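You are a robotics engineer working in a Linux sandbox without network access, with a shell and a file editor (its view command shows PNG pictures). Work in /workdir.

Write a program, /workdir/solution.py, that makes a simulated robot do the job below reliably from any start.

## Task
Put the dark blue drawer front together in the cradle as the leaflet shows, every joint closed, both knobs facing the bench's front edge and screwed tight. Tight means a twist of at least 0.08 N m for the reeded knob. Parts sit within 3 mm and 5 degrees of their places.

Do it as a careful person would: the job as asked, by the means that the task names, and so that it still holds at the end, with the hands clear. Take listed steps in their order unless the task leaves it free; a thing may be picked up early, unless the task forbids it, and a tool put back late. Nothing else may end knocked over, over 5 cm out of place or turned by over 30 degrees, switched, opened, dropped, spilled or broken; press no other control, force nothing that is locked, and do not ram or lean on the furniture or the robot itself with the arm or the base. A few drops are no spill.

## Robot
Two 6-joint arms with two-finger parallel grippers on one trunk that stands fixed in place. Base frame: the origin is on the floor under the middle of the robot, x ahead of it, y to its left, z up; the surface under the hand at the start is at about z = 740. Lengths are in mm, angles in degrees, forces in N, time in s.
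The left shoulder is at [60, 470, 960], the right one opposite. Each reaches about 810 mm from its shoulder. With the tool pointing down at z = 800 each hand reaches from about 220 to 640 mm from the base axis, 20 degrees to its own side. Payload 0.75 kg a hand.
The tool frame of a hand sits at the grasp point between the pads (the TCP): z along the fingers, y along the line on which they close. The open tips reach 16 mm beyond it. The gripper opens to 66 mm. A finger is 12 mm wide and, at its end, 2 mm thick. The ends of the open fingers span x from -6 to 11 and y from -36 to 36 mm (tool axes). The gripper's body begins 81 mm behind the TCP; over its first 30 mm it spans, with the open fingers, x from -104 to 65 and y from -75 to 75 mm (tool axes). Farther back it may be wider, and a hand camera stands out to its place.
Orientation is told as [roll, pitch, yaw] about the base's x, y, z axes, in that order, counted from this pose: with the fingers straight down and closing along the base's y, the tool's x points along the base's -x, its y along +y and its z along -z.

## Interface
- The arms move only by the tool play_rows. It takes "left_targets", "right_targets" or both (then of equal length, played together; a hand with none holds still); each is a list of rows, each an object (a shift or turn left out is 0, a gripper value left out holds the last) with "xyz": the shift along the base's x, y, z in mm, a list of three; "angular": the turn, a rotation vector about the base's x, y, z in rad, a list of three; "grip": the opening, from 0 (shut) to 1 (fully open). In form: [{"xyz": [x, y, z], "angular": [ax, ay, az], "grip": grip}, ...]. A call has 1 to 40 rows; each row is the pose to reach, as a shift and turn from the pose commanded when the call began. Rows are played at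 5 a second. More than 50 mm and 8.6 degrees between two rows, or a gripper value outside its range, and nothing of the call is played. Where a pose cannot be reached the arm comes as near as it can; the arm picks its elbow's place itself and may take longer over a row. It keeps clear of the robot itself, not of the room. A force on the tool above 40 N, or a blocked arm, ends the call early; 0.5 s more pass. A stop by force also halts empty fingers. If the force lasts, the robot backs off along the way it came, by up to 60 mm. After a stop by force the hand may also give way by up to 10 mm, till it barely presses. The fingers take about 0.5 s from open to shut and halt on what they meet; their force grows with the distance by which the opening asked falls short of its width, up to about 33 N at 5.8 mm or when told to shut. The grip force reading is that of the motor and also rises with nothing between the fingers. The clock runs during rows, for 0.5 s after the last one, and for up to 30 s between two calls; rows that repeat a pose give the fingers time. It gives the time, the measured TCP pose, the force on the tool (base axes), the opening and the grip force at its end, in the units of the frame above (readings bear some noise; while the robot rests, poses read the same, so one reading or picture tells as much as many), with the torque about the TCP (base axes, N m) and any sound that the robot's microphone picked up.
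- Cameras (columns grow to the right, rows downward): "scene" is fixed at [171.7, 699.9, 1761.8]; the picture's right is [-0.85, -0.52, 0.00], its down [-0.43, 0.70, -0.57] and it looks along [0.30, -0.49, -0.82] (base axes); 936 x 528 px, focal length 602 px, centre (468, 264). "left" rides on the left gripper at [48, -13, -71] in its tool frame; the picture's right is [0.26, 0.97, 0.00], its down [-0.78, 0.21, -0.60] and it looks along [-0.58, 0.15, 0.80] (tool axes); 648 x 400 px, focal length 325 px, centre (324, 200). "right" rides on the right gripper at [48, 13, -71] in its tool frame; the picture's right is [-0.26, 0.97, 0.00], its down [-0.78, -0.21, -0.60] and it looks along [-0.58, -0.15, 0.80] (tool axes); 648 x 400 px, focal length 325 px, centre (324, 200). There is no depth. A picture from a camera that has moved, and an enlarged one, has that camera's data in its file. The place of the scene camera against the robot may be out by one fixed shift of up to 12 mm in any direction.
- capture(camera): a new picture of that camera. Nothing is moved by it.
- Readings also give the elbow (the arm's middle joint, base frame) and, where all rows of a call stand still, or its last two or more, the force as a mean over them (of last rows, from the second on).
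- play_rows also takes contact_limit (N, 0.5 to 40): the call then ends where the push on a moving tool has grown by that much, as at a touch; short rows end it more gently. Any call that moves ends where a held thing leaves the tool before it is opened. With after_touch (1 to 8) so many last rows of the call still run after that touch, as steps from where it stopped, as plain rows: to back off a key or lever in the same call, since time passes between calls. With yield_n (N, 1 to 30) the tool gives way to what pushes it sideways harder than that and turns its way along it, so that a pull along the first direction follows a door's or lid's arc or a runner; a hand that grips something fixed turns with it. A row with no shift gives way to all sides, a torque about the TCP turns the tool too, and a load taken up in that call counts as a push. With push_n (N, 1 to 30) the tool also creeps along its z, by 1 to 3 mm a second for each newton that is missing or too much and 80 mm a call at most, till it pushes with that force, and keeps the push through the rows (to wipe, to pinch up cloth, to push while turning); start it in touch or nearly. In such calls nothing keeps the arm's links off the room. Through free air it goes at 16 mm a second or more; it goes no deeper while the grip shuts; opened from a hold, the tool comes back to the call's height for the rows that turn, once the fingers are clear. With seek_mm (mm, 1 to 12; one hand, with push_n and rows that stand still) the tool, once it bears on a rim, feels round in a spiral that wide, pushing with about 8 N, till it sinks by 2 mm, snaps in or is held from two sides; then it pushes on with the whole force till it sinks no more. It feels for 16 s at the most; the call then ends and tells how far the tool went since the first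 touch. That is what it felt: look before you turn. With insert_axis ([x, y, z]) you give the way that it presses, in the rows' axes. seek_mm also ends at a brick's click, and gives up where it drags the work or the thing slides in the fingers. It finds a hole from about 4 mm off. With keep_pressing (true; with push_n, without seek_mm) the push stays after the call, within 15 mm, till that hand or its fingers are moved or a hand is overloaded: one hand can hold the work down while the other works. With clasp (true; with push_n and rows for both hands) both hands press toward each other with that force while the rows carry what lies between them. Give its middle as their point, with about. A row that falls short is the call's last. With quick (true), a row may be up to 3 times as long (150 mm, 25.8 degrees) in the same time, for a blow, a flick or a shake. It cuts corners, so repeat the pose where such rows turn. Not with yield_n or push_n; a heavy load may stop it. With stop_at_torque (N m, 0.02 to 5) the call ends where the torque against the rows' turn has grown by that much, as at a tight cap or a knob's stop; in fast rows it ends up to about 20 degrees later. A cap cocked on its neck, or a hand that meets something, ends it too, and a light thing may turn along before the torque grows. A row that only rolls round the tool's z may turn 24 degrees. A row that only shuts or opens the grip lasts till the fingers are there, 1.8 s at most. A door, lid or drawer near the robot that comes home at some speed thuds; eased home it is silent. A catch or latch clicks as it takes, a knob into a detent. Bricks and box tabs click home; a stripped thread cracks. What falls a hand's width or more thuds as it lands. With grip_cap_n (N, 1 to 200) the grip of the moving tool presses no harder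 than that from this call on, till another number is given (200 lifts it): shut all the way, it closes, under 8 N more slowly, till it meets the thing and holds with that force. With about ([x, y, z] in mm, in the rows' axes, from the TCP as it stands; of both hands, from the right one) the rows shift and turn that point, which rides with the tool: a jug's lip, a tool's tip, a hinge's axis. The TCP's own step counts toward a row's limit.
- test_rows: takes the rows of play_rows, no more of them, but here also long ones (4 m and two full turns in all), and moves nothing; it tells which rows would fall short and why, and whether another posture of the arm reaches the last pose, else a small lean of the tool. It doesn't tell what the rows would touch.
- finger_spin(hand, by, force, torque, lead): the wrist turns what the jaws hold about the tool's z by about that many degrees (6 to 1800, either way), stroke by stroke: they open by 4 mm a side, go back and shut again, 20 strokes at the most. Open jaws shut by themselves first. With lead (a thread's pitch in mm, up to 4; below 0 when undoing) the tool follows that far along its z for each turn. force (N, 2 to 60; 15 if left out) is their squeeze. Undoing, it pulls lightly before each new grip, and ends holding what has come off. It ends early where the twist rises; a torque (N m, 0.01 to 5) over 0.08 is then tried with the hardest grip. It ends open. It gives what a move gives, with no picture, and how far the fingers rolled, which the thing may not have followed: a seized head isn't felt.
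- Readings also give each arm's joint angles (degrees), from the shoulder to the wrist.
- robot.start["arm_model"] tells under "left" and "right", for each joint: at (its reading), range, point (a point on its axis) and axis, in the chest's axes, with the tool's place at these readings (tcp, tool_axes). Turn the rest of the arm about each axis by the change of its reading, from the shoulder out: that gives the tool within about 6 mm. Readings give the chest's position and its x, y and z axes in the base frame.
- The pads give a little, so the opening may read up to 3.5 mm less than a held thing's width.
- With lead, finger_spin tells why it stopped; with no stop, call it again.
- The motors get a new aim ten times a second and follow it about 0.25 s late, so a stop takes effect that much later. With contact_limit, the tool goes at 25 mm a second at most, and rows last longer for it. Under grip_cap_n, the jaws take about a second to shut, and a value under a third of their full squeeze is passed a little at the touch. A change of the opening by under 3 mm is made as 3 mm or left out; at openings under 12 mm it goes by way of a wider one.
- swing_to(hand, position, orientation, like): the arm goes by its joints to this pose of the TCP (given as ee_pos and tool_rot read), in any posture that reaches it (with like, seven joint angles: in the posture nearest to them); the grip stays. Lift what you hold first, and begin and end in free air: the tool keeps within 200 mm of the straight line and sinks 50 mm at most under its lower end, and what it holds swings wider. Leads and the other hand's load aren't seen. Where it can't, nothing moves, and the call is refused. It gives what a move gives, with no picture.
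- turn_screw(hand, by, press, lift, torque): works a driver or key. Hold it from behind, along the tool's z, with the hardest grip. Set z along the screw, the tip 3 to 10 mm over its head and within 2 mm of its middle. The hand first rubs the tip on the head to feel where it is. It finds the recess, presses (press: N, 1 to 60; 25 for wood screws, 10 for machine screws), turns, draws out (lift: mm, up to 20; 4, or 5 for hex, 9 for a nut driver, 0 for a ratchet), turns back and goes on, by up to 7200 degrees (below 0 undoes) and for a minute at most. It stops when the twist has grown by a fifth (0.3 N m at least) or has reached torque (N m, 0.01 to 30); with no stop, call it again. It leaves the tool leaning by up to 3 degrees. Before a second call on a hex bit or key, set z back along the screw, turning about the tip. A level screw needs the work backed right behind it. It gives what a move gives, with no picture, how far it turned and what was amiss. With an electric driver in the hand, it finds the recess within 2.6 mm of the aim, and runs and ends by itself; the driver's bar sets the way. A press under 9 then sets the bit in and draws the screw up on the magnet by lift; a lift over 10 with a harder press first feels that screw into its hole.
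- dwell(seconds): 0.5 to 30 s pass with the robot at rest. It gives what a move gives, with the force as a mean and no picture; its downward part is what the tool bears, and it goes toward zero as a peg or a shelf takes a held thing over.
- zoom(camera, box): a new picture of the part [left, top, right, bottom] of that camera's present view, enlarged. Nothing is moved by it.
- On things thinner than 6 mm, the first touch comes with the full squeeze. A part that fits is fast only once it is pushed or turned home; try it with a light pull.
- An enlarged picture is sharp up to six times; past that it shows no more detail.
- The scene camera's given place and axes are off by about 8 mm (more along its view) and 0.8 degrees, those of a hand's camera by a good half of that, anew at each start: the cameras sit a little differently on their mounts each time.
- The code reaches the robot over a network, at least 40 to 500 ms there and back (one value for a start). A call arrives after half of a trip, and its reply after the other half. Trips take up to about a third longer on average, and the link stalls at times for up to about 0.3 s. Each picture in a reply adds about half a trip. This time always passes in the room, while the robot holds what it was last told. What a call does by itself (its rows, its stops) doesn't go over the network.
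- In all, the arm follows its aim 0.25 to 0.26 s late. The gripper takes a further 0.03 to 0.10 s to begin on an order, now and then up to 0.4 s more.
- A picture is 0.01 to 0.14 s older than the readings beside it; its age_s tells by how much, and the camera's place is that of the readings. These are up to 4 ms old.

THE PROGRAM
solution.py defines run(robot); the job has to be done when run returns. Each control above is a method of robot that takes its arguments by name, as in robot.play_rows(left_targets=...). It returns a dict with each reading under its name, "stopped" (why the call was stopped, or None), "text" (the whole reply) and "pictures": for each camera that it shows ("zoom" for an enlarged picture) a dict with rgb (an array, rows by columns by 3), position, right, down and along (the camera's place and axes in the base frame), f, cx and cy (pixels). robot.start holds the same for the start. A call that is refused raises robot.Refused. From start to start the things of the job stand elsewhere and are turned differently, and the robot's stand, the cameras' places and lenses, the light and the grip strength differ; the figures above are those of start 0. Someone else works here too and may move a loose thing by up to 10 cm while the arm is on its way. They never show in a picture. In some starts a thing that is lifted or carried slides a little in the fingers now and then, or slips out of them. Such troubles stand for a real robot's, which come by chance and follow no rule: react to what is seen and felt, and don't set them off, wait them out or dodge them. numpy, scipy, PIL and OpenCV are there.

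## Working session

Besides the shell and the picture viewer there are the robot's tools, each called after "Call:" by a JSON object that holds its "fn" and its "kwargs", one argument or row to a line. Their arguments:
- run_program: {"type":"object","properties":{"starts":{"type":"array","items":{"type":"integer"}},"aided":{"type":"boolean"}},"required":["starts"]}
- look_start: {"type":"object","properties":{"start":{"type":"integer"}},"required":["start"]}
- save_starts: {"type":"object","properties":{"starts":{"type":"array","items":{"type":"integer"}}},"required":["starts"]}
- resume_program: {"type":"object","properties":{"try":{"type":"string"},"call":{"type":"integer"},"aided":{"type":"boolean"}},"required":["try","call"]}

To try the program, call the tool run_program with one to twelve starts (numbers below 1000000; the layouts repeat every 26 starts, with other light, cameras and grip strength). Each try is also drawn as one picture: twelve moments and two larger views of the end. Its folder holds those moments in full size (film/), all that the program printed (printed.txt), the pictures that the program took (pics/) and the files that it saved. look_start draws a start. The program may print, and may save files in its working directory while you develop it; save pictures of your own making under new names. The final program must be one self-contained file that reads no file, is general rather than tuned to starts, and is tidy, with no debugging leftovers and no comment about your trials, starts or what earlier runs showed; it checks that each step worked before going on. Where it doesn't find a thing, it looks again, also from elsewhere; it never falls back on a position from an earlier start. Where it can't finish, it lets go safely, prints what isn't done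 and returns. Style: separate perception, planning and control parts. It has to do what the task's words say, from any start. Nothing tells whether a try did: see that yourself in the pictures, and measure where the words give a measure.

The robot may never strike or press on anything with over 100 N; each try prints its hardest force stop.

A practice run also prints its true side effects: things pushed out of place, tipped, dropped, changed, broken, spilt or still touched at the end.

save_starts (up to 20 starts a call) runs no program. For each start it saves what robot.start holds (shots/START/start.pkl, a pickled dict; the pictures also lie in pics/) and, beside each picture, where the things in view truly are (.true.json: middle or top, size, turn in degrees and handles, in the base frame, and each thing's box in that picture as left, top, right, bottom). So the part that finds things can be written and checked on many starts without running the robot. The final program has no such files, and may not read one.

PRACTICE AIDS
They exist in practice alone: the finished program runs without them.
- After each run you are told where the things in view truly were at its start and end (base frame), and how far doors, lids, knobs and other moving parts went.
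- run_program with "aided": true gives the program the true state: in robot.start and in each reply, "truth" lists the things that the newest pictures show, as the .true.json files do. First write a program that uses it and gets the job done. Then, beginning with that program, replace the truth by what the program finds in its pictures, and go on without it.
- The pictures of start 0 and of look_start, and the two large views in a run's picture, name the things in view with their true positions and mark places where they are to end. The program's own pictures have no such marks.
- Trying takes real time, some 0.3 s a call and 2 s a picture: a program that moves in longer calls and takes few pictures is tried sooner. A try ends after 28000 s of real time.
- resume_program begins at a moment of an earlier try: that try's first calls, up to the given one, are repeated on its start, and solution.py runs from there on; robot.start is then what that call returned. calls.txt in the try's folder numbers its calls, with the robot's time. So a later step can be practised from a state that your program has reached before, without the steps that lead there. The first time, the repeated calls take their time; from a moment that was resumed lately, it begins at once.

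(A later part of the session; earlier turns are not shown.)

```bash
cd /workdir && cat dev/g_plan.py
```

```text
# ======================================================================================
# Planning: keeping clear of things
# ======================================================================================

USUAL_LOW = np.array([-160, -95, 30, -163, 18, -165]) * DEG
USUAL_HIGH = np.array([160, 62, 165, 163, 108, 165]) * DEG
STRETCH = np.array([6, 6, 3, 6, 6, 6]) * DEG
AT_WORK, IN_TRANSIT = np.array([7.0, 0.4, -1.0, 0.0]), np.array([25.0, 18.0, 15.0, 55.0])
RANDOM = np.random.default_rng(0)


def strain(q):
    """A cost that grows from 0 to 1 for each joint that nears an end of its usual range."""
    return (np.clip(1 - np.minimum(q - USUAL_LOW, USUAL_HIGH - q) / (22 * DEG), 0, 1) ** 2).sum()


def block_distances(points, blocks):
    """The distance of each point from the nearest of some blocks (axes, centres and half sizes)."""
    axes, centres, halves = blocks
    beyond = np.abs((points - centres[:, None]) @ axes) - halves[:, None]
    outside = np.maximum(beyond, 0)
    return (np.sqrt(np.einsum("bpk,bpk->bp", outside, outside)) + np.minimum(beyond.max(2), 0)).min(0)


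def stacked(placed):
    """The blocks of some (pose, blocks) pairs as three arrays."""
    rows = [(T[:3, :3], apply(T, centre), half) for T, blocks in placed for centre, half in blocks]
    return [np.array(column) for column in zip(*rows)]


class Arm:
    """An arm at true joint angles q, with its opening and the kind of thing that it holds at `hold`."""

    LINKS = np.array([(1 - t, t, 0) for t in (0.4, 0.6, 0.8, 1)] + [(0, 1 - t, t) for t in (0.17, 0.33, 0.5, 0.67, 0.83)])
    LINK_RADIUS = 48.0

    def __init__(self, hand, q, shift, opening, kind=None, hold=None):
        self.hand, self.q, self.shift, self.opening, self.kind, self.hold = hand, q, shift, opening, kind, hold
        self.posture = Posture(hand, q)
        self.tool = shifted(self.posture.tool, shift)

    def at(self, q):
        return Arm(self.hand, q, self.shift, self.opening, self.kind, self.hold)

    def reaching(self, tool, slack=0.0):
        """The arm with its tool at this pose, or None if that is out of its usual range."""
        q = joint_angles(self.hand, shifted(tool, -self.shift))
        if q is None or (q < USUAL_LOW - slack).any() or (q > USUAL_HIGH + slack).any():
            return None
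        return self.at(q)

    def holding(self, opening, kind=None, hold=None):
        return Arm(self.hand, self.q, self.shift, opening, kind, hold)

    def balls(self):
        """Centres and radii that cover the links, the hand, the fingers and the load, and where these start."""
        joints = np.array([self.posture.shoulder, self.posture.elbow, self.posture.wrist]) + self.shift
        spheres = HAND_SPHERES[self.hand]
        local = [spheres[:, :3]] + [probes + side * self.opening / 2 * EY for side, probes in FINGER_PROBES.items()]
        centres = np.vstack([self.LINKS @ joints, apply(self.tool, np.vstack(local))])
        starts = [0, len(self.LINKS) + len(spheres), len(centres)]
        centres = np.vstack([centres, apply(self.tool @ self.hold, self.kind.probes) if self.kind else [1e4 * EZ]])
        radii = np.zeros(len(centres))
        radii[:starts[1]] = np.r_[np.full(len(self.LINKS), self.LINK_RADIUS), spheres[:, 3]]
        return centres, radii, starts

    def from_itself(self):
        """How far the hand's outer parts and the load are from the arm's own links."""
        centres, radii, starts = self.balls
        links, outer = len(self.LINKS), np.r_[starts[1] - 4:starts[1], starts[2]:len(centres)]
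        return (cdist(centres[outer], centres[:links - 1]).min(1) - radii[outer]).min() - self.LINK_RADIUS

    def from_arm(self, arm):
        """The distance of each of this arm's balls from another arm and its load."""
        centres, radii, starts = arm.balls
        distances = (cdist(self.balls[0], centres[:starts[2]]) - np.maximum(radii[:starts[2]], 4)).min(1)
        distances[:self.balls[2][1]] -= 6
        if arm.kind:
            distances = np.minimum(distances, block_distances(self.balls[0], stacked([(arm.tool @ arm.hold, arm.kind.blocks)])))
        return distances


class Room:
    """What stands still round the work: the robot's stand, the bench with its ends, and the leaflet."""

    YS = np.arange(-1000.0, 1001, 20)
    FLOOR = [PLATFORM, (np.array([BENCH_FRONT + 500, 0, BENCH_Z - 50]), np.array([500, 1500, 50]))]

    def __init__(self, middle, leaflet=None, used=None):
        """Where the leaflet isn't known, the bench counts as free only as far back as the points `used` lie on it."""
        self.middle, self.back = middle, np.full(len(self.YS), 520.0 if leaflet is None else 790.0)
        self.placed = [(np.eye(4), self.FLOOR)] + [(leaflet, LEAFLET.blocks)] * (leaflet is not None)
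        if leaflet is None and used is not None:
            aside = np.maximum(np.abs(self.YS[:, None] - used[:, 1]) - 60, 0)
            self.back = np.maximum((used[:, 0] + 15 - 0.5 * aside).max(1), np.median(used[:, 0]) + 60)

    def within(self, points):
        """How far some points are from the ends and the back of the free space."""
        x, y, z = points.T
        behind = 0.9 * (np.interp(y, self.YS, self.back) - x) + 0.45 * (z - BENCH_Z)
        return np.minimum(760 - np.abs(y - self.middle), np.maximum(behind, z - 1030))


class Workspace:
    """What the arms must keep clear of: the room, the things and each other."""

    LEVERS = np.array([750, 750, 550, 330, 350, 200])

    def __init__(self, things, arms, room):
        """things maps each thing that isn't held to its pose."""
        self.things, self.arms, self.room = things, arms, room
        self.blocks = stacked(room.placed + [(T, thing.kind.blocks) for thing, T in things.items()])

    def with_thing(self, thing, T=None):
        """The same with a thing put elsewhere, or taken away."""
        things = {t: P for t, P in {**self.things, thing: T}.items() if P is not None}
        return Workspace(things, self.arms, self.room)

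    def with_arms(self, *arms):
        return Workspace(self.things, arms, self.room)

    def clearance(self, arm):
        """The free distance round an arm's body, its fingers and its load, and how far over the bench the load is."""
        centres, radii, starts = arm.balls
        free = np.minimum(block_distances(centres, self.blocks), self.room.within(centres))
        for near in self.arms:
            if near.hand != arm.hand:
                free = np.minimum(free, arm.from_arm(near))
        clear = np.minimum.reduceat(free - radii, starts)
        clear[0] = min(clear[0], arm.from_itself() + 10)
        return np.r_[clear, centres[starts[2]:, 0].mean() - BENCH_FRONT if arm.kind else np.inf]

    def along(self, arm, tools, need, slack=0.0):
        """The arm at each of some tool poses and its least clearance; None if one is out of reach or too tight."""
        arms = []
        for tool in tools:
            there = arm.reaching(tool, slack)
            if there is None or arms and np.abs(there.q - arms[-1].q).max() > 2:
                return None
            arms.append(there)
        least = np.full(4, np.inf)
        for step in arms:
            least = np.minimum(least, self.clearance(step))
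            if (least < need).any():
                return None
        return arms, least

    def stroke(self, arm):
        """The angles of the last joint between which the hand can roll freely, in the clockwise order."""
        ends, need = [], min(18, self.clearance(arm)[0] - 1)
        for step in np.array([-1, 1]) * SIDE[arm.hand] * 6 * DEG:
            q = arm.q
            while abs(q[5] + step) < 168 * DEG and self.clearance(arm.at(q + step * np.eye(6)[5]))[0] > need:
                q = q + step * np.eye(6)[5]
            ends.append(q[5])
        return ends

    def _share_free(self, arm, start, end, need):
        """The share of a straight move of the joints that is free."""
        length, done, safe = np.abs(end - start) @ self.LEVERS + 1e-6, 0.0, 0.0
        while True:
            spare = (self.clearance(arm.at(start + done * (end - start))) - need).min()
            if spare < 0:
                return safe
            if done == 1:
                return 1.0
            safe, done = done, min(1.0, done + max(1.5 * spare, 20) / length)

    def route(self, arm, goal):
        """Joint angles that lead the arm to the goal by free straight moves, or None."""
        need = np.minimum(IN_TRANSIT, np.minimum(self.clearance(arm), self.clearance(arm.at(goal))) - 2)
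        if self._share_free(arm, arm.q, goal, need) == 1:
            return [goal]
        trees = [[[arm.q]], [[goal]]]
        for count in range(600):
            width = min(0.15 + count / 150, 1) * np.array([0.6, 0.6, 0.6, 1.2, 0.7, 1.5])
            target = arm.q + RANDOM.random() * (goal - arm.q) + width * (RANDOM.normal(size=6) - (0, 0.6, 0.3, 0, 0, 0))
            target, paths = np.clip(target, USUAL_LOW, USUAL_HIGH), {}
            for k in (count % 2, 1 - count % 2):
                path = min(trees[k], key=lambda nodes: np.abs(nodes[-1] - target) @ self.LEVERS)
                share = self._share_free(arm, path[-1], target, need)
                if share < 1:
                    share *= 0.8
                target = path[-1] + share * (target - path[-1])
                paths[k] = path + [target]
                if share > 0.05:
                    trees[k].append(paths[k])
            if share == 1:
                return self._shortened(arm, paths[0] + paths[1][-2::-1], need)[1:]
        return None

    def _shortened(self, arm, path, need):
        for _ in range(4):
            k = 1
            while k < len(path) - 1:
                before, after = path[k - 1], path[k + 1]
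                eased = (path[k] + (before + after) / 2) / 2
                if self._share_free(arm, before, after, need) == 1:
                    del path[k]
                    continue
                if self._share_free(arm, before, eased, need) == self._share_free(arm, eased, after, need) == 1:
                    path[k] = eased
                k += 1
        return path


# ======================================================================================
# Planning: grasps
# ======================================================================================


class Grasp:
    """A way to hold a part: the tool's pose in the part's axes, the way in, the part's width there and a cost."""

    squared = None

    def __init__(self, tool, into, width, cost, planned=True):
        self.tool, self.hold, self.into, self.width, self.cost = tool, inverse(tool), into, width, cost
        self.opening, self.planned = min(width + 18, FULL_OPENING), planned

    @property
    def swivels(self):
        """Whether this is a hold on a panel's stud, round which the panel turns easily."""
        return self.width < 6

    def measured(self, hold):
        """The same grasp with the part where it truly sits in the hand."""
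        return Grasp(inverse(hold), self.into, self.width, self.cost, False)

    def turned(self, turn):
        """The grasp that a turn of the part's axes makes of this one."""
        return Grasp(turn @ self.tool, turn[:3, :3] @ self.into, self.width, self.cost, self.planned)

    def askew(self, angle):
        """This grasp with the pads at an angle to the part; as they shut, it becomes the grasp `squared`."""
        spot = self.tool @ pose(None, (3.5, 0, 8))
        grasp = self.turned(spot @ pose(rot_x(angle)) @ inverse(spot))
        grasp.squared, grasp.cost = self, self.cost + 1 + 4 * abs(angle)
        return grasp

    def approach(self, T):
        """The tool's poses on a part at T, and on the way out from there; a level way out soon bends up."""
        way = -T[:3, :3] @ unit(self.into + self.tool[:3, 2])
        level = abs(way[2]) < 0.15 and self.width < 45
        return [shifted(T @ self.tool, by) for by in (0, 20 * way, 22 * way + 45 * EZ if level else 48 * way)]


def pinches(centre, into, closing, room, width, leans, cost=0.0, off_axis=3.5):
    """Grasps on a spot, with fingertips that go `room` beyond it, leaning about the line on which they close."""
    grasps = []
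    for flip, lean in itertools.product((-1, 1), {sign * lean * DEG for lean in leans for sign in (-1, 1)}):
        R = rotation(lean * closing) @ axes_from(into, flip * closing)
        beyond = min((room - 5 * abs(np.sin(lean))) / np.cos(lean), 14)
        grasps.append(Grasp(pose(R, centre - R @ (off_axis, 0, 16 - beyond)), into, width, cost + 0.8 * lean ** 2))
    return grasps


def rail_grasps():
    grasps = []
    for s, y in itertools.product((-1, 1), (0, -28, 28)):
        grasps += pinches(np.array([0, y, s * 9]), -s * EZ, EX, 13, 20, (0, 15, 30, 45), abs(y) / 50)
        grasps += pinches(y * EY, -s * EX, EZ, 7.5, 45, (0, 20, 35), abs(y) / 50)
    return grasps


def upright_grasps():
    grasps = []
    for s in (-1, 1):
        for z in (0, -18, 18):
            grasps += pinches(z * EZ, -s * EX, EY, 7.5, 45, (0, 15, 27, 40), abs(z) / 100)
        grasps += pinches(s * 30 * EZ, -s * EZ, EX, 12, 20, (0, 20, 40, 55, 70))
    return grasps


def panel_grasps():
    grasps = []
    for turn in np.arange(0, 180, 22.5) * DEG:
        grasps += pinches(-11.4 * EX, EX, rot_x(turn) @ EY, 6.4, 5, (0, 15, 28, 40, 47))
    for s in (-1, 1):
        grasps += pinches(s * 43 * EZ, -s * EZ, EX, 12, 8, (0, 20, 35, 50))
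    return grasps


def knob_grasps():
    """Grasps on the rim of the cap: from its top, from the side of the foot, and across a knob that has toppled."""
    grasps = pinches(-22 * EX, -EZ, EY, 9, KNOB_WIDTH, (0, 15, 30), 1, 0)
    for closing in (rot_x(turn * DEG) @ EY for turn in range(0, 180, 30)):
        grasps += pinches(-22 * EX, EX, closing, 9, KNOB_WIDTH, (0, 20, 35, 43), 0, 0)
        grasps += pinches(-21 * EX, -EX, closing, 6, KNOB_WIDTH, (0, 20, 35), 0.5, 0)
    return grasps


GRASPS = {"rail": rail_grasps(), "upright": upright_grasps(), "panel": panel_grasps(), "knob": knob_grasps()}
KNOB_GRIP = 28.5
STEADYING_GRASPS = [grasp for y in range(-160, 161, 40)
                    for grasp in pinches(np.array([0, y, -9]), EZ, EX, 13, 20, (0, 20, 35, 45, 55))]
SCREWING_GRASPS = [Grasp(pose(axes_from(EX, rot_x(turn * DEG) @ EY), -KNOB_GRIP * EX), EX, KNOB_WIDTH, 0)
                   for turn in range(0, 360, 30)]


# ======================================================================================
# Planning: how a part gets to its place
# ======================================================================================


class Slot:
    """A place of the finished front: a pose on another slot's part, reached by going along `way`.

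    On its way the part goes into something at each of its entries: a distance from home, with the direction
    in which the fit is close there. The parts in the slots `guides` lead it, a push takes it as far as `stop`,
    and a knob is then started on its thread by way of `rolls`.
< truncated lines 315-360 >
...TE + RAIL_HEIGHT / 2) * EZ), {22: EX})
    stiles = [Slot(hand + " stile", STILE, rail, pose(rot_z(np.pi * (s < 0)), (0, -s * STILE_Y, height)), mortise)
              for hand, s in SIDE.items()]
    muntin = Slot("muntin", MUNTIN, rail, pose(None, height * EZ), mortise)
    panels = [Slot(hand + " panel", PANEL, rail, pose(None, (0, -s * PANEL_Y, height)), {129: EY, 109: EX}, [stile, muntin])
              for (hand, s), stile in zip(SIDE.items(), stiles)]
    top = Slot("top rail", RAIL, rail, shifted(HALF_TURN_X, 2 * height * EZ), mortise, stiles + [muntin])
    knobs = [Slot(hand + " knob", KNOB, panel, pose(None, -4 * EX), {STUD: EZ}, way=EX, stop=THREAD - 1)
             for hand, panel in zip(SIDE, panels)]
    return [[cradle], [rail], stiles, [muntin], panels, [top], knobs]


class Option:
    """A way to do something with one hand, and what it costs."""

    def __init__(self, cost, arm, grasp, **details):
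        self.cost, self.arm, self.grasp = cost, arm, grasp
        self.__dict__.update(details)


def cheapest(options):
    return min((option for option in options if option), key=lambda option: option.cost, default=None)


def effort(arms, clear):
    """The cost of some postures and of their least clearance."""
    return max(strain(arm.q) for arm in arms) + 1.5 * np.exp(-(clear[0] - AT_WORK[0]) / 12)


class Planner:
    """Chooses hands, grasps and meeting places for one part that is to go into one slot."""

    def __init__(self, space, thing, slot=None, avoid=()):
        self.space, self.arms = space.with_arms(*avoid).with_thing(thing), {arm.hand: arm for arm in space.arms}
        self.thing, self.slot, self.grasps, self.start = thing, slot, GRASPS[thing.family], space.things.get(thing)

    def reach(self, hand, grasp, T, slack=0.0):
        """Going in to the part at T with open fingers, or out again. Fingers that have held it are clear of it."""
        arm, tools = self.arms[hand].holding(grasp.opening), grasp.approach(T)
        if not arm.reaching(tools[0], slack):
            return None
        going = (self.space.with_thing(self.thing, T) if grasp.planned else self.space).along(arm, tools, AT_WORK, slack)
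        return going and Option(grasp.cost + effort(*going), going[0][-1], grasp, at=going[0][0])

    def pick(self, hand, grasp, T, slack=0.0):
        """Taking the part from where it rests at T."""
        option = self.reach(hand, grasp, T, slack)
        lifting = option and self.space.along(option.at.holding(grasp.width, self.thing.kind, grasp.hold),
                                              [shifted(T @ grasp.tool, 45 * EZ)], AT_WORK, slack)
        if not lifting:
            return None
        option.cost += max(strain(lifting[0][0].q) - strain(option.at.q), 0)
        return option

    def put(self, hand, grasp, slack=0.0):
        """The best way to bring the part home in this grasp; `turn` is the symmetry that it uses."""
        slot, options = self.slot, []
        if slot.kind is KNOB and grasp.tool[0, 2] < np.cos(28 * DEG):
            return None
        arm, base = self.arms[hand].holding(grasp.width, slot.kind, grasp.hold), self.space.things[slot.base.thing]
        poses = [slot.offset, slot.staging(), slot.raised(slot.depth / 2), slot.raised(slot.depth + 12)]
        poses += [slot.offset @ pose(rot_x(roll)) for roll in slot.rolls]
        for turn in slot.kind.symmetries:
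            going = self.space.along(arm, [base @ T @ turn @ grasp.tool for T in poses], AT_WORK - (0, 0, np.inf, 0), slack)
            leaving = going and self.reach(hand, grasp, base @ poses[-1 if slot.kind is KNOB else 0] @ turn, slack)
            if leaving:
                options.append(Option(max(effort(*going), leaving.cost - grasp.cost), going[0][1], grasp, turn=turn))
        return cheapest(options)

    def puts(self):
        """The ways to bring the part home, by hand and grasp; stretched if there are no others."""
        for slack in (0, STRETCH / 2) if self.slot else ():
            options = list(filter(None, (self.put(hand, grasp, slack) for hand in SIDE for grasp in self.grasps)))
            if options:
                return {(option.arm.hand, option.grasp): option for option in options}
        return {}

    def picks(self, stretching=True):
        """The ways to take the part from where it is, cheapest first; stretched or askew if there are no others."""
        options = [self.pick(hand, grasp, self.start) for hand in SIDE for grasp in self.grasps]
        if stretching and not any(options):
            options = [self.pick(hand, grasp.askew(angle * DEG), self.start, STRETCH)
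                       for hand in SIDE for grasp in self.grasps for angle in (0, -7, 7, -14, 14)]
        return sorted(filter(None, options), key=lambda option: option.cost)

    def direct(self, picks):
        """The best of some picks after which the same hand can put the part home."""
        return cheapest(Option(pick.cost + self.puts[key].cost, pick.arm, pick.grasp) for pick in picks
                        if (key := (pick.arm.hand, pick.grasp.squared or pick.grasp)) in self.puts)

    def best_pick(self):
        """The pick that leads home best: directly, through the other hand, or else by way of the bench."""
        picks = self.picks()
        options = [self.direct(picks)]
        if not options[0] or options[0].cost > 2:
            for hand in SIDE:
                for pick in [pick for pick in picks if pick.arm.hand == hand][:8]:
                    meeting = self.handover(hand, pick.grasp.squared or pick.grasp, 150)
                    if meeting:
                        options.append(Option(1.5 + pick.cost + meeting.cost, pick.arm, pick.grasp))
        return cheapest(options) or cheapest(Option(pick.cost + 6, pick.arm, pick.grasp) for pick in picks)

    def handover(self, hand, grasp, tries=700):
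        """Where the part, held in this grasp, can pass to the other hand in a grasp that leads home.

        A knob that only this hand can put home passes all the same, to be laid down the right way up.
        """
        takers = [put for (taker, _), put in self.puts.items() if taker != hand]
        if not takers and self.thing.kind is KNOB:
            takers = self.puts.values()
        takers = sorted((put for put in takers if not put.grasp.swivels and self._compatible(hand, grasp, put.grasp)),
                        key=lambda put: put.cost + put.grasp.cost)[:10]
        giver, taker, meetings = self.arms[hand].holding(grasp.width, self.thing.kind, grasp.hold), self.arms[other(hand)], []
        for _ in range(tries * bool(takers)):
            R = axes_from(RANDOM.normal((0.3, 0.7 * SIDE[hand], -0.5), 0.4), RANDOM.normal(size=3))
            T = pose(R @ grasp.hold[:3, :3], RANDOM.uniform((335, -110, 860), (470, 110, 1060)))
            first = giver.reaching(T @ grasp.tool)
            for put in takers if first else ():
                second = taker.reaching(T @ put.grasp.tool)
                if second:
                    cost = put.cost + put.grasp.cost + strain(first.q) + strain(second.q) + (T[2, 3] - 860) / 400
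                    meetings.append(Option(cost, first, put.grasp, pose=T))
        for meeting in sorted(meetings, key=lambda option: option.cost)[:60]:
            T, taking = meeting.pose, meeting.grasp
            if (self.space.clearance(meeting.arm) < IN_TRANSIT + 5).any():
                continue
            coming = self.space.with_arms(meeting.arm).along(taker.holding(taking.opening), taking.approach(T), AT_WORK + (3, 4, 0, 0))
            holder = coming and coming[0][0].holding(taking.width)
            if coming and self.space.with_arms(holder).along(giver.holding(grasp.opening), grasp.approach(T), AT_WORK):
                return meeting
        return None

    def _compatible(self, hand, grasp, taking):
        """Whether two hands can be on the part in these grasps at once."""
        def points(hand, grasp):
            tips = [probes + side * grasp.opening / 2 * EY for side, probes in FINGER_PROBES.items()]
            balls = np.vstack([HAND_SPHERES[hand] + (0, 0, 0, 7)] + [np.c_[tip, np.full(len(tip), 7)] for tip in tips])
            return apply(grasp.tool, balls[:, :3]), balls[:, 3]

        (a, ra), (b, rb) = points(hand, grasp), points(other(hand), taking)
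        return (cdist(a, b) - ra[:, None] - rb).min() > 3

    def regrasp(self):
        """A hold on the part, which stands in its slot, in which it can be brought home."""
        options = []
        for (hand, _), put in self.puts.items():
            option = self.reach(hand, put.grasp.turned(put.turn), self.start, 4 * DEG)
            options.append(option and Option(option.cost + put.cost, option.arm, option.grasp))
        return cheapest(options)

    def resting_place(self, hand, grasp, is_bare):
        """Where to lay the part down so that it is out of the way and easy to take; with less care if need be."""
        kind, options = self.thing.kind, []
        others = [column[len(Room.FLOOR):] for column in self.space.blocks]
        for count in range(24000):
            careless = count > 14000
            if careless and options or sum(option.cost < 1.6 + len(options) / 40 for option in options) >= 4:
                break
            attitude = kind.rests[count % len(kind.rests)]
            place = RANDOM.uniform((BENCH_FRONT + 25, -560, 0), (640, 560, 8 * careless))
            T = pose(rot_z(RANDOM.uniform(-np.pi, np.pi)) @ attitude,
                     place + (0, self.space.room.middle, BENCH_Z - (kind.shape.points @ attitude[2]).min()))
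            points = apply(T, kind.probes)
            if not is_bare(points) or block_distances(points, others).min() < (8 if careless else 22):
                continue
            down = self.pick(hand, grasp, T, 8 * DEG * careless)
            if down:
                options.append(Option(down.cost + self.onward_cost(T) + abs(place[1]) / 800, down.arm, grasp, pose=T))
        return cheapest(options)

    def onward_cost(self, T):
        """What it costs to go on with the part from where it rests at T: home if that can be, or else a step nearer."""
        picks = filter(None, (self.pick(*key, T) for key in self.puts or itertools.product(SIDE, self.grasps)))
        onward = (self.direct if self.slot else cheapest)(picks)
        if onward:
            return onward.cost
        ways = {tuple(grasp.into) for _, grasp in self.puts}
        return 5 if any(self.pick(hand, grasp, T) for hand in SIDE for grasp in self.grasps if tuple(grasp.into) in ways) else 7


def rail_hold(space, rail, hand, y, avoid=()):
    """How a hand can take hold of the top rail of the front, near a given y."""
    planner = Planner(space, rail, None, avoid)
    options = [option for grasp in STEADYING_GRASPS if (option := planner.reach(hand, grasp, planner.start))]
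    for option in options:
        option.cost += abs(option.at.tool[1, 3] - y) / 150
    return cheapest(options)


def screwing(space, slot, rail, cradle):
    """How to screw a slot's knob tight: an option for the hand that turns it, and one for the other on the top rail."""
    panel = slot.base.nominal(cradle)
    planner, turners = Planner(space.with_thing(slot.base.thing, panel), slot.thing), []
    for hand, grasp in itertools.product(SIDE, SCREWING_GRASPS):
        option = planner.reach(hand, grasp, panel @ slot.raised(THREAD / 2), 8 * DEG)
        if option:
            start, end = planner.space.stroke(option.at)
            option.cost += 3 - abs(end - start) + 0.3 * abs(option.at.q[5] - (start + end) / 2)
            option.sweep = [option.at.at(np.r_[option.at.q[:5], roll]) for roll in np.linspace(start, end, 7)]
            turners.append(option)
    plans = []
    for turner in filter(None, (cheapest(option for option in turners if option.arm.hand == hand) for hand in SIDE)):
        holder = rail_hold(space, rail, other(turner.arm.hand), turner.at.tool[1, 3] + 30, turner.sweep + [turner.arm])
        plans.append((turner.cost + (holder.cost if holder else 6), turner, holder))
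    return min(plans, key=lambda plan: plan[0])[1:] if plans else (None, None)


def built(space, slots, cradle):
    """The workspace as it will be when some more slots are filled."""
    for slot in slots:
        if not slot.thing:
            space = space.with_thing(Thing(slot.title, slot.family, slot.kind), slot.nominal(cradle))
    return space


def shut_in(space, thing, slots, cradle):
    """Whether a loose part lies where some slots are, or would be hard to take once they are filled."""
    T = space.things[thing]
    places = stacked([(shifted(slot.nominal(cradle), lift * EZ), slot.kind.blocks) for slot in slots for lift in (0, 30)])
    if block_distances(apply(T, thing.kind.probes), places).min() < 8:
        return True
    later = cheapest(Planner(built(space, slots, cradle), thing).picks(stretching=False))
    if later and later.cost < 1.5:
        return False
    now = cheapest(Planner(space, thing).picks())
    return bool(now) and (not later or later.cost > now.cost + 0.5)


def obstacles(space, thing):
    """The loose parts without which a part could be taken."""
    T = space.things[thing]
    return [part for part, there in space.things.items() if part is not thing and not part.placed
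            and gap(there, T)[0] < 320 and Planner(space.with_thing(part), thing).picks()]


def viewpoint(space, arm, mount, points, hidden, facing=None, across=None, nearest=130, suits=None):
    """A posture from which the arm's camera sees some points.

    hidden(arm, eye) tells the share of them that is hidden. The camera stands within 50 degrees of the
    direction `facing`, and rather at a right angle to the direction `across`; `suits` can rule directions out.
    """
    centre, options = points.mean(0), []
    aim = rot_x(-12 * DEG)
    for _ in range(2500):
        direction, distance = unit(RANDOM.normal(size=3)), nearest * RANDOM.uniform(1, 1.8) ** 2
        direction[2] = abs(direction[2])
        if facing is not None:
            direction = unit(facing + 0.75 * direction)
        camera = pose(axes_from(-direction, RANDOM.normal(size=3)) @ aim, centre + distance * direction)
        there = (not suits or suits(direction)) and arm.reaching(camera @ inverse(mount))
        if there:
            cost = distance / 200 + strain(there.q) + np.abs(there.q - arm.q) @ Workspace.LEVERS / 2500
            cost += direction[2] ** 2 + (0 if across is None else 1.5 * (direction @ across) ** 2)
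            options.append(Option(cost, there, None, eye=camera[:3, 3]))
    best = None
    for option in sorted(options, key=lambda option: option.cost):
        if best and option.cost > best.cost:
            break
        if (space.clearance(option.arm) > IN_TRANSIT + 3).all():
            option.cost += 4 * hidden(option.arm, option.eye)
            best = cheapest([best, option])
    return best and best.arm
```

```bash
cd /workdir && cat dev/i_hands.py && sed -n 310,365p dev/g_plan.py
```

```text
# ======================================================================================
# Control: moving and looking
# ======================================================================================


class Setback(Exception):
    """Something didn't go as planned."""


class Lost(Setback):
    """A part isn't where it was taken to be."""

    def __init__(self, thing):
        super().__init__(f"the {thing.family} isn't where it should be")
        self.thing = thing


def joint_path(start, waypoints, stride):
    """Joint angles for rows that pass some waypoints, with about `stride` mm between them."""
    path = []
    for end in waypoints:
        count = int(np.linalg.norm((end - start) * Workspace.LEVERS) / stride) + 1
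        path += [start + (end - start) * k / count for k in range(1, count + 1)] + [end]
        start = end
    return path


class Hands:
    """Moves the arms through the scene and keeps the scene up to date."""

    def __init__(self, robot):
        self.robot, self.arms, self.scene = robot, Arms(robot), Scene(robot.start)
        self.lenses = {camera: Picture(raw) for camera, raw in robot.start["pictures"].items()}
        self.leaflet = self.bare = self.steadying = None
        self.room = Room(np.mean([tool_reading(robot.start, hand)[1, 3] for hand in SIDE]))
        self.sync()

    def sync(self):
        self.scene.read(self.arms.q, self.arms.opening)
        for hand, drive in self.arms.drives.items():
            drive.load = self.scene.load(hand)

    def arm(self, hand):
        """The arm as it truly stands."""
        scene, thing = self.scene, self.scene.held(hand)
        tool, values = scene.tools[hand], scene.belief.values
        cargo = (thing.kind, values[thing.name]) if thing else ()
        return Arm(hand, tool.q + tool.slack(values, tool.torques), values[hand][10:], scene.opening[hand], *cargo)

    def space(self):
        things = {thing: self.scene.pose(thing) for thing in self.scene.things if not thing.holder}
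        for thing in self.scene.loose():
            sunk = BENCH_Z - apply(things[thing], thing.kind.shape.points)[:, 2].min()
            things[thing] = shifted(things[thing], max(sunk, 0) * EZ)
        return Workspace(things, [self.arm(hand) for hand in SIDE], self.room)

    def grips(self, hand):
        """Whether the fingers' opening bears out that the hand holds something."""
        thing = self.scene.held(hand)
        return bool(thing) and self.scene.opening[hand] > max(thing.grasp.width - 5, 1.2)

    # Moves

    def follow(self, paths, opening=None, **options):
        """Plays paths of joint readings; a stop is a setback."""
        stopped = self.arms.follow(paths, dict.fromkeys(paths, opening), **options)
        self.sync()
        for hand in paths:
            if self.scene.held(hand) and not self.grips(hand):
                raise Lost(self.scene.held(hand))
        if stopped:
            raise Setback(f"the arm was stopped: {stopped}")

    def travel(self, goal, opening=None):
        """Takes an arm through free air to a posture, with the other one out of its way."""
        if not goal:
            raise Setback("a pose is out of reach")
        hand = goal.hand
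        busy = self.scene.held(other(hand)) or self.steadying == other(hand)
        for margin in [AT_WORK + 3] if busy else [IN_TRANSIT, AT_WORK]:
            arm, space = self.arm(hand), self.space()
            arm = arm.holding(max(arm.opening, opening or 0), arm.kind, arm.hold)
            spare = np.minimum(space.with_arms().clearance(arm.at(goal.q)), margin)
            route = (space.clearance(arm.at(goal.q)) >= spare).all() and space.route(arm, goal.q)
            if route:
                slack = arm.q - self.arms.q[hand]
                return self.follow({hand: [q - slack for q in joint_path(arm.q, route, 38 if arm.kind else 50)]}, opening)
            if margin is IN_TRANSIT:
                self.park(other(hand))
        raise Setback(f"there is no way for the {hand} arm")

    def park(self, hand):
        arm = self.arm(hand)
        goal = arm.reaching(pose(TOOL_DOWN, (300, shoulder(hand)[1], 1030)))
        if np.abs(goal.q - arm.q).max() < 3 * DEG:
            return
        route = self.space().route(arm, goal.q)
        if not route:
            raise Setback(f"the {hand} arm can't get clear")
        self.follow({hand: [q - arm.q + self.arms.q[hand] for q in joint_path(arm.q, route, 50)]})

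    def line(self, hand, tools, stride):
        """Joint readings along straight lines through some tool poses."""
        path, start = [], self.scene.tool(hand)
        for end in tools:
            distance, angle = gap(start, end)
            count = int(max(distance, 200 * angle) / stride) + 1
            path += [self.scene.readings_for(hand, blend(start, end, k / count)) for k in range(1, count + 1)]
            start = end
        if any(q is None for q in path):
            raise Setback(f"the {hand} arm can't reach")
        return path

    def glide(self, hand, *tools, stride=12, **options):
        self.follow({hand: self.line(hand, tools, stride)}, **options)

    def settle(self, hand, tool, points, tolerance, way=np.zeros(3), tries=5):
        """Brings the tool to a pose, till some points (in tool axes) are within the tolerance; along `way`, thrice that."""
        for attempt in range(tries):
            misses = apply(self.scene.tool(hand), points) - apply(tool, points)
            miss = np.linalg.norm(misses - np.outer(misses @ way, way) * 2 / 3, axis=1).max()
            if miss < tolerance * (1 + 0.2 * attempt):
                return
            self.glide(hand, tool)

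    def press(self, hand, tool, force, stride=6):
        """Goes toward a pose in touch with something, and presses there with a force."""
        path = self.line(hand, [tool], stride)
        lead = self.arms.drives[hand].lead(path[-1], force, tool[:3, 3])
        self.follow({hand: path + [path[-1] + lead]}, free=False)

    def ease(self, hand):
        """Takes the push off the arm where it stands."""
        self.arms.drives[hand].q = self.arms.q[hand]
        self.follow({hand: [self.arms.q[hand]]}, free=False)

    def grip(self, hand, opening):
        """Opens or shuts the fingers. A stop by force halts them, so they are then told once more."""
        for _ in range(2):
            if not self.arms.play({hand: [self.arms.drives[hand].aim] * 2}, {hand: opening}, grip_cap_n=HARDEST_GRIP):
                break
        self.sync()

    # Looks

    def view(self, camera, focus=None, lasting=False):
        """A new view; it is enlarged to the points in focus if they are small in it."""
        if focus is not None:
            lens = self.lenses[camera]
            pixels, depth = lens.pixels(self.scene.belief.pose(self.scene.camera(camera)), focus)
            size = lens.size * max((np.ptp(pixels, axis=0) + 90 * lens.f / abs(depth.mean())) / lens.size).clip(0.2, 1)
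            corner = np.clip((pixels.min(0) + pixels.max(0) - size) / 2, 0, lens.size - size)
            if size[0] < 0.75 * lens.size[0]:
                raw = self.robot.zoom(camera=camera, box=np.r_[corner, corner + size].astype(int).tolist())
                return self.scene.view(camera, raw["pictures"]["zoom"], True, lasting)
        return self.scene.view(camera, self.robot.capture(camera=camera)["pictures"][camera], False, lasting)

    def expect(self, views, thing):
        """Takes in some views, which must show a thing about where it is taken to be."""
        before = self.scene.pose(thing)
        if self.scene.track(views, [thing]):
            raise Lost(thing)
        if gap(before, self.scene.pose(thing))[1] > (65 if thing.holder or thing.placed else 25) * DEG:
            raise Setback(f"the {thing.family} is turned otherwise than it seemed to be")

    def hidden_share(self, arm, eye, points):
        """The share of some points that a camera on this arm, in another posture, wouldn't see."""
        scene = self.scene
        tools = {**scene.tools, arm.hand: ToolFrame(arm.hand, arm.hand + " play",
                                                    arm.q - self.arm(arm.hand).q + self.arms.q[arm.hand], 0)}
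        placed = [(scene.belief.pose(frame), shape) for frame, shape in scene.bodies() + scene.robot_bodies(tools)]
        depth = first_hits(eye, points - eye, placed)[0]
        camera = arm.tool @ scene.belief.values[arm.hand + " camera"]
        lens = self.lenses[arm.hand]
        pixels, ahead = lens.pixels(camera, points)
        return np.mean((depth < 1 - 6 / np.linalg.norm(points - eye, axis=1)) | ~lens.shows(pixels, 10) | (ahead < 0))

    def viewpoint(self, hand, points, avoid=(), **wishes):
        space = self.space()
        return viewpoint(space.with_arms(*space.arms, *avoid), self.arm(hand), self.scene.belief.values[hand + " camera"],
                         points, lambda arm, eye: self.hidden_share(arm, eye, points), **wishes)

    def lookout(self, hand, x, y, turn):
        """The arm over a spot of its half of the bench, or as near to that as it comes from its own side."""
        axes = rot_z(turn * SIDE[hand]) @ rot_y(12 * DEG) @ TOOL_DOWN
        tools = (pose(axes, (x, self.room.middle - SIDE[hand] * (y + more), 1030)) for more in range(0, 150, 25))
        return next(filter(None, map(self.arm(hand).reaching, tools)), None)

    def survey(self):
        """Looks over the whole bench with all three cameras, till everything is found."""
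        scene, views = self.scene, []
        for attempt, stops in enumerate((((330, 470), (330, 300), (330, 150)), ((280, 220), (400, 400)),
                                         ((420, 170), (280, 520)))):
            for x, y in stops:
                goals = {hand: goal for hand in SIDE if (goal := self.lookout(hand, x, y, 0.3 * attempt))}
                if scene.things:
                    for goal in goals.values():
                        self.travel(goal, None if scene.held(goal.hand) else FULL_OPENING)
                else:
                    self.follow({hand: joint_path(self.arms.q[hand], [goal.q], 50) for hand, goal in goals.items()})
                views += [self.view(camera, lasting=True) for camera in ["scene"] * (y != 300) + list(SIDE)]
            tied = scene.survey(views)
            if not scene.missing():
                break
            if len(tied) < len(views) / 2:
                scene.start_over()
        for view, thing in itertools.product(tied, scene.loose("rail") + scene.loose("upright")):
            if not thing.identified:
                scene.read_grooves(view, thing)
        bench = scene.bench_map(tied)
        self.bare = bench.bare(apply(scene.pose(t), t.kind.probes) for t in scene.loose() if t.kind is not PANEL)
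        scene.forget_views()
        if scene.missing():
            raise Setback("not found: " + ", ".join(scene.missing()))
        if self.leaflet is None:
            self.leaflet = bench.leaflet()
            used = np.vstack([apply(scene.pose(thing), thing.kind.probes) for thing in scene.things])
            self.room = Room(scene.pose(scene.cradle)[1, 3], self.leaflet, used)

    def is_bare(self, points):
        """Whether the bench under some points was seen to be empty."""
        cells = BenchMap.cells(points)
        return bool((cells >= 0).all() and (cells < self.bare.shape).all() and self.bare[cells[:, 0], cells[:, 1]].all()
                    and points[:, 0].min() > BENCH_FRONT + 5)

    def identify(self):
        """Looks at the narrow faces of rails and uprights till it is known which is which and where the grooves are."""
        scene, tried = self.scene, []
        while unseen := scene.identify():
            def order(face):
                return tried.count(face), (scene.pose(face[0])[:3, :3] @ scene.narrow_face(*face)[0]) @ (1, 0, -2)

            thing, side = face = min(unseen, key=order)
            if tried.count(face) > 1:
                raise Setback(f"the groove of the {thing.family} can't be made out")
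            tried.append(face)
            T, (normal, points) = scene.pose(thing), scene.narrow_face(thing, side)
            normal, points = T[:3, :3] @ normal, apply(T, points[::16, 3:12:2].reshape(-1, 3))
            hands = sorted((hand for hand in SIDE if not scene.held(hand)), key=lambda hand: SIDE[hand] * T[1, 3])
            goals = (self.viewpoint(hand, points, facing=unit(normal + 0.5 * EZ),
                                    suits=lambda way: abs(way @ T[:3, 0]) < 1.45 * way @ normal) for hand in hands)
            goal = next(filter(None, goals), None)
            if goal:
                self.travel(goal, FULL_OPENING)
                view = self.view(goal.hand)
                self.expect([view], thing)
                for part in scene.loose("rail") + scene.loose("upright"):
                    if not part.identified:
                        scene.read_grooves(view, part)
    """A place of the finished front: a pose on another slot's part, reached by going along `way`.

    On its way the part goes into something at each of its entries: a distance from home, with the direction
    in which the fit is close there. The parts in the slots `guides` lead it, a push takes it as far as `stop`,
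    and a knob is then started on its thread by way of `rolls`.
    """

    def __init__(self, title, kind, base, offset, entries, guides=(), way=-EZ, stop=0.0):
        self.title, self.kind, self.base, self.offset, self.way = title, kind, base, offset, way
        self.entries, self.depth, self.guides, self.stop = entries, max(entries, default=0), guides, stop
        self.thing, self.fast, self.rolls = None, False, [roll * DEG for roll in (30, 60, 90) if kind is KNOB]
        self.family = "upright" if kind in (STILE, MUNTIN) else kind.name

    def nominal(self, cradle):
        """The part's pose in the finished front, for a cradle at this pose."""
        return self.base.nominal(cradle) @ self.offset if self.base else cradle

    def leading_points(self):
        """The points of the part that enter first."""
        ahead = self.kind.probes @ (self.way @ self.offset[:3, :3])
        return self.kind.probes[ahead > ahead.max() - 1]

    def raised(self, lift):
        """The part's pose on its base when it is still so far from home."""
        return shifted(self.offset, -lift * self.way)

    def staging(self):
        """The part's pose on its base at the end of its way through free air."""
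        return shifted(self.raised(self.depth + 12), (25 + 25 * self.way[0]) * EZ)

    def socket(self, poses):
        """The pose that the base would have if the guides, whose poses are given by thing, stood on it exactly."""
        if not self.guides:
            return poses(self.base.thing)
        points = np.array([(0, y, z) for z in (-60, 60) for y in (-12, 12)])
        return best_fit(np.vstack([apply(slot.offset, points) for slot in self.guides]),
                        np.vstack([apply(poses(slot.thing), points) for slot in self.guides]),
                        np.tile([0.1, 0.1, 1, 1], len(self.guides)))

    def nudges(self, entry):
        """The shifts with which to try an entry, one after the other."""
        close = self.entries[entry]
        return [a * close + b * cross(self.way, close)
                for a, b in ((0, 0), (0, 0), (0, 0), (1.6, 0), (-1.6, 0), (0, 1.6), (0, -1.6), (3, 0), (-3, 0))]


def assembly():
    """The leaflet's steps, each a list of slots; the first slot is the cradle itself."""
    height, mortise = (RAIL_HEIGHT + UPRIGHT_HEIGHT) / 2, {TENON: EX, TENON - GROOVE: EY}
    cradle = Slot("cradle", CRADLE, None, None, {})
    rail = Slot("bottom rail", RAIL, cradle, pose(None, (PLATE + RAIL_HEIGHT / 2) * EZ), {22: EX})
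    stiles = [Slot(hand + " stile", STILE, rail, pose(rot_z(np.pi * (s < 0)), (0, -s * STILE_Y, height)), mortise)
              for hand, s in SIDE.items()]
    muntin = Slot("muntin", MUNTIN, rail, pose(None, height * EZ), mortise)
    panels = [Slot(hand + " panel", PANEL, rail, pose(None, (0, -s * PANEL_Y, height)), {129: EY, 109: EX}, [stile, muntin])
              for (hand, s), stile in zip(SIDE.items(), stiles)]
```

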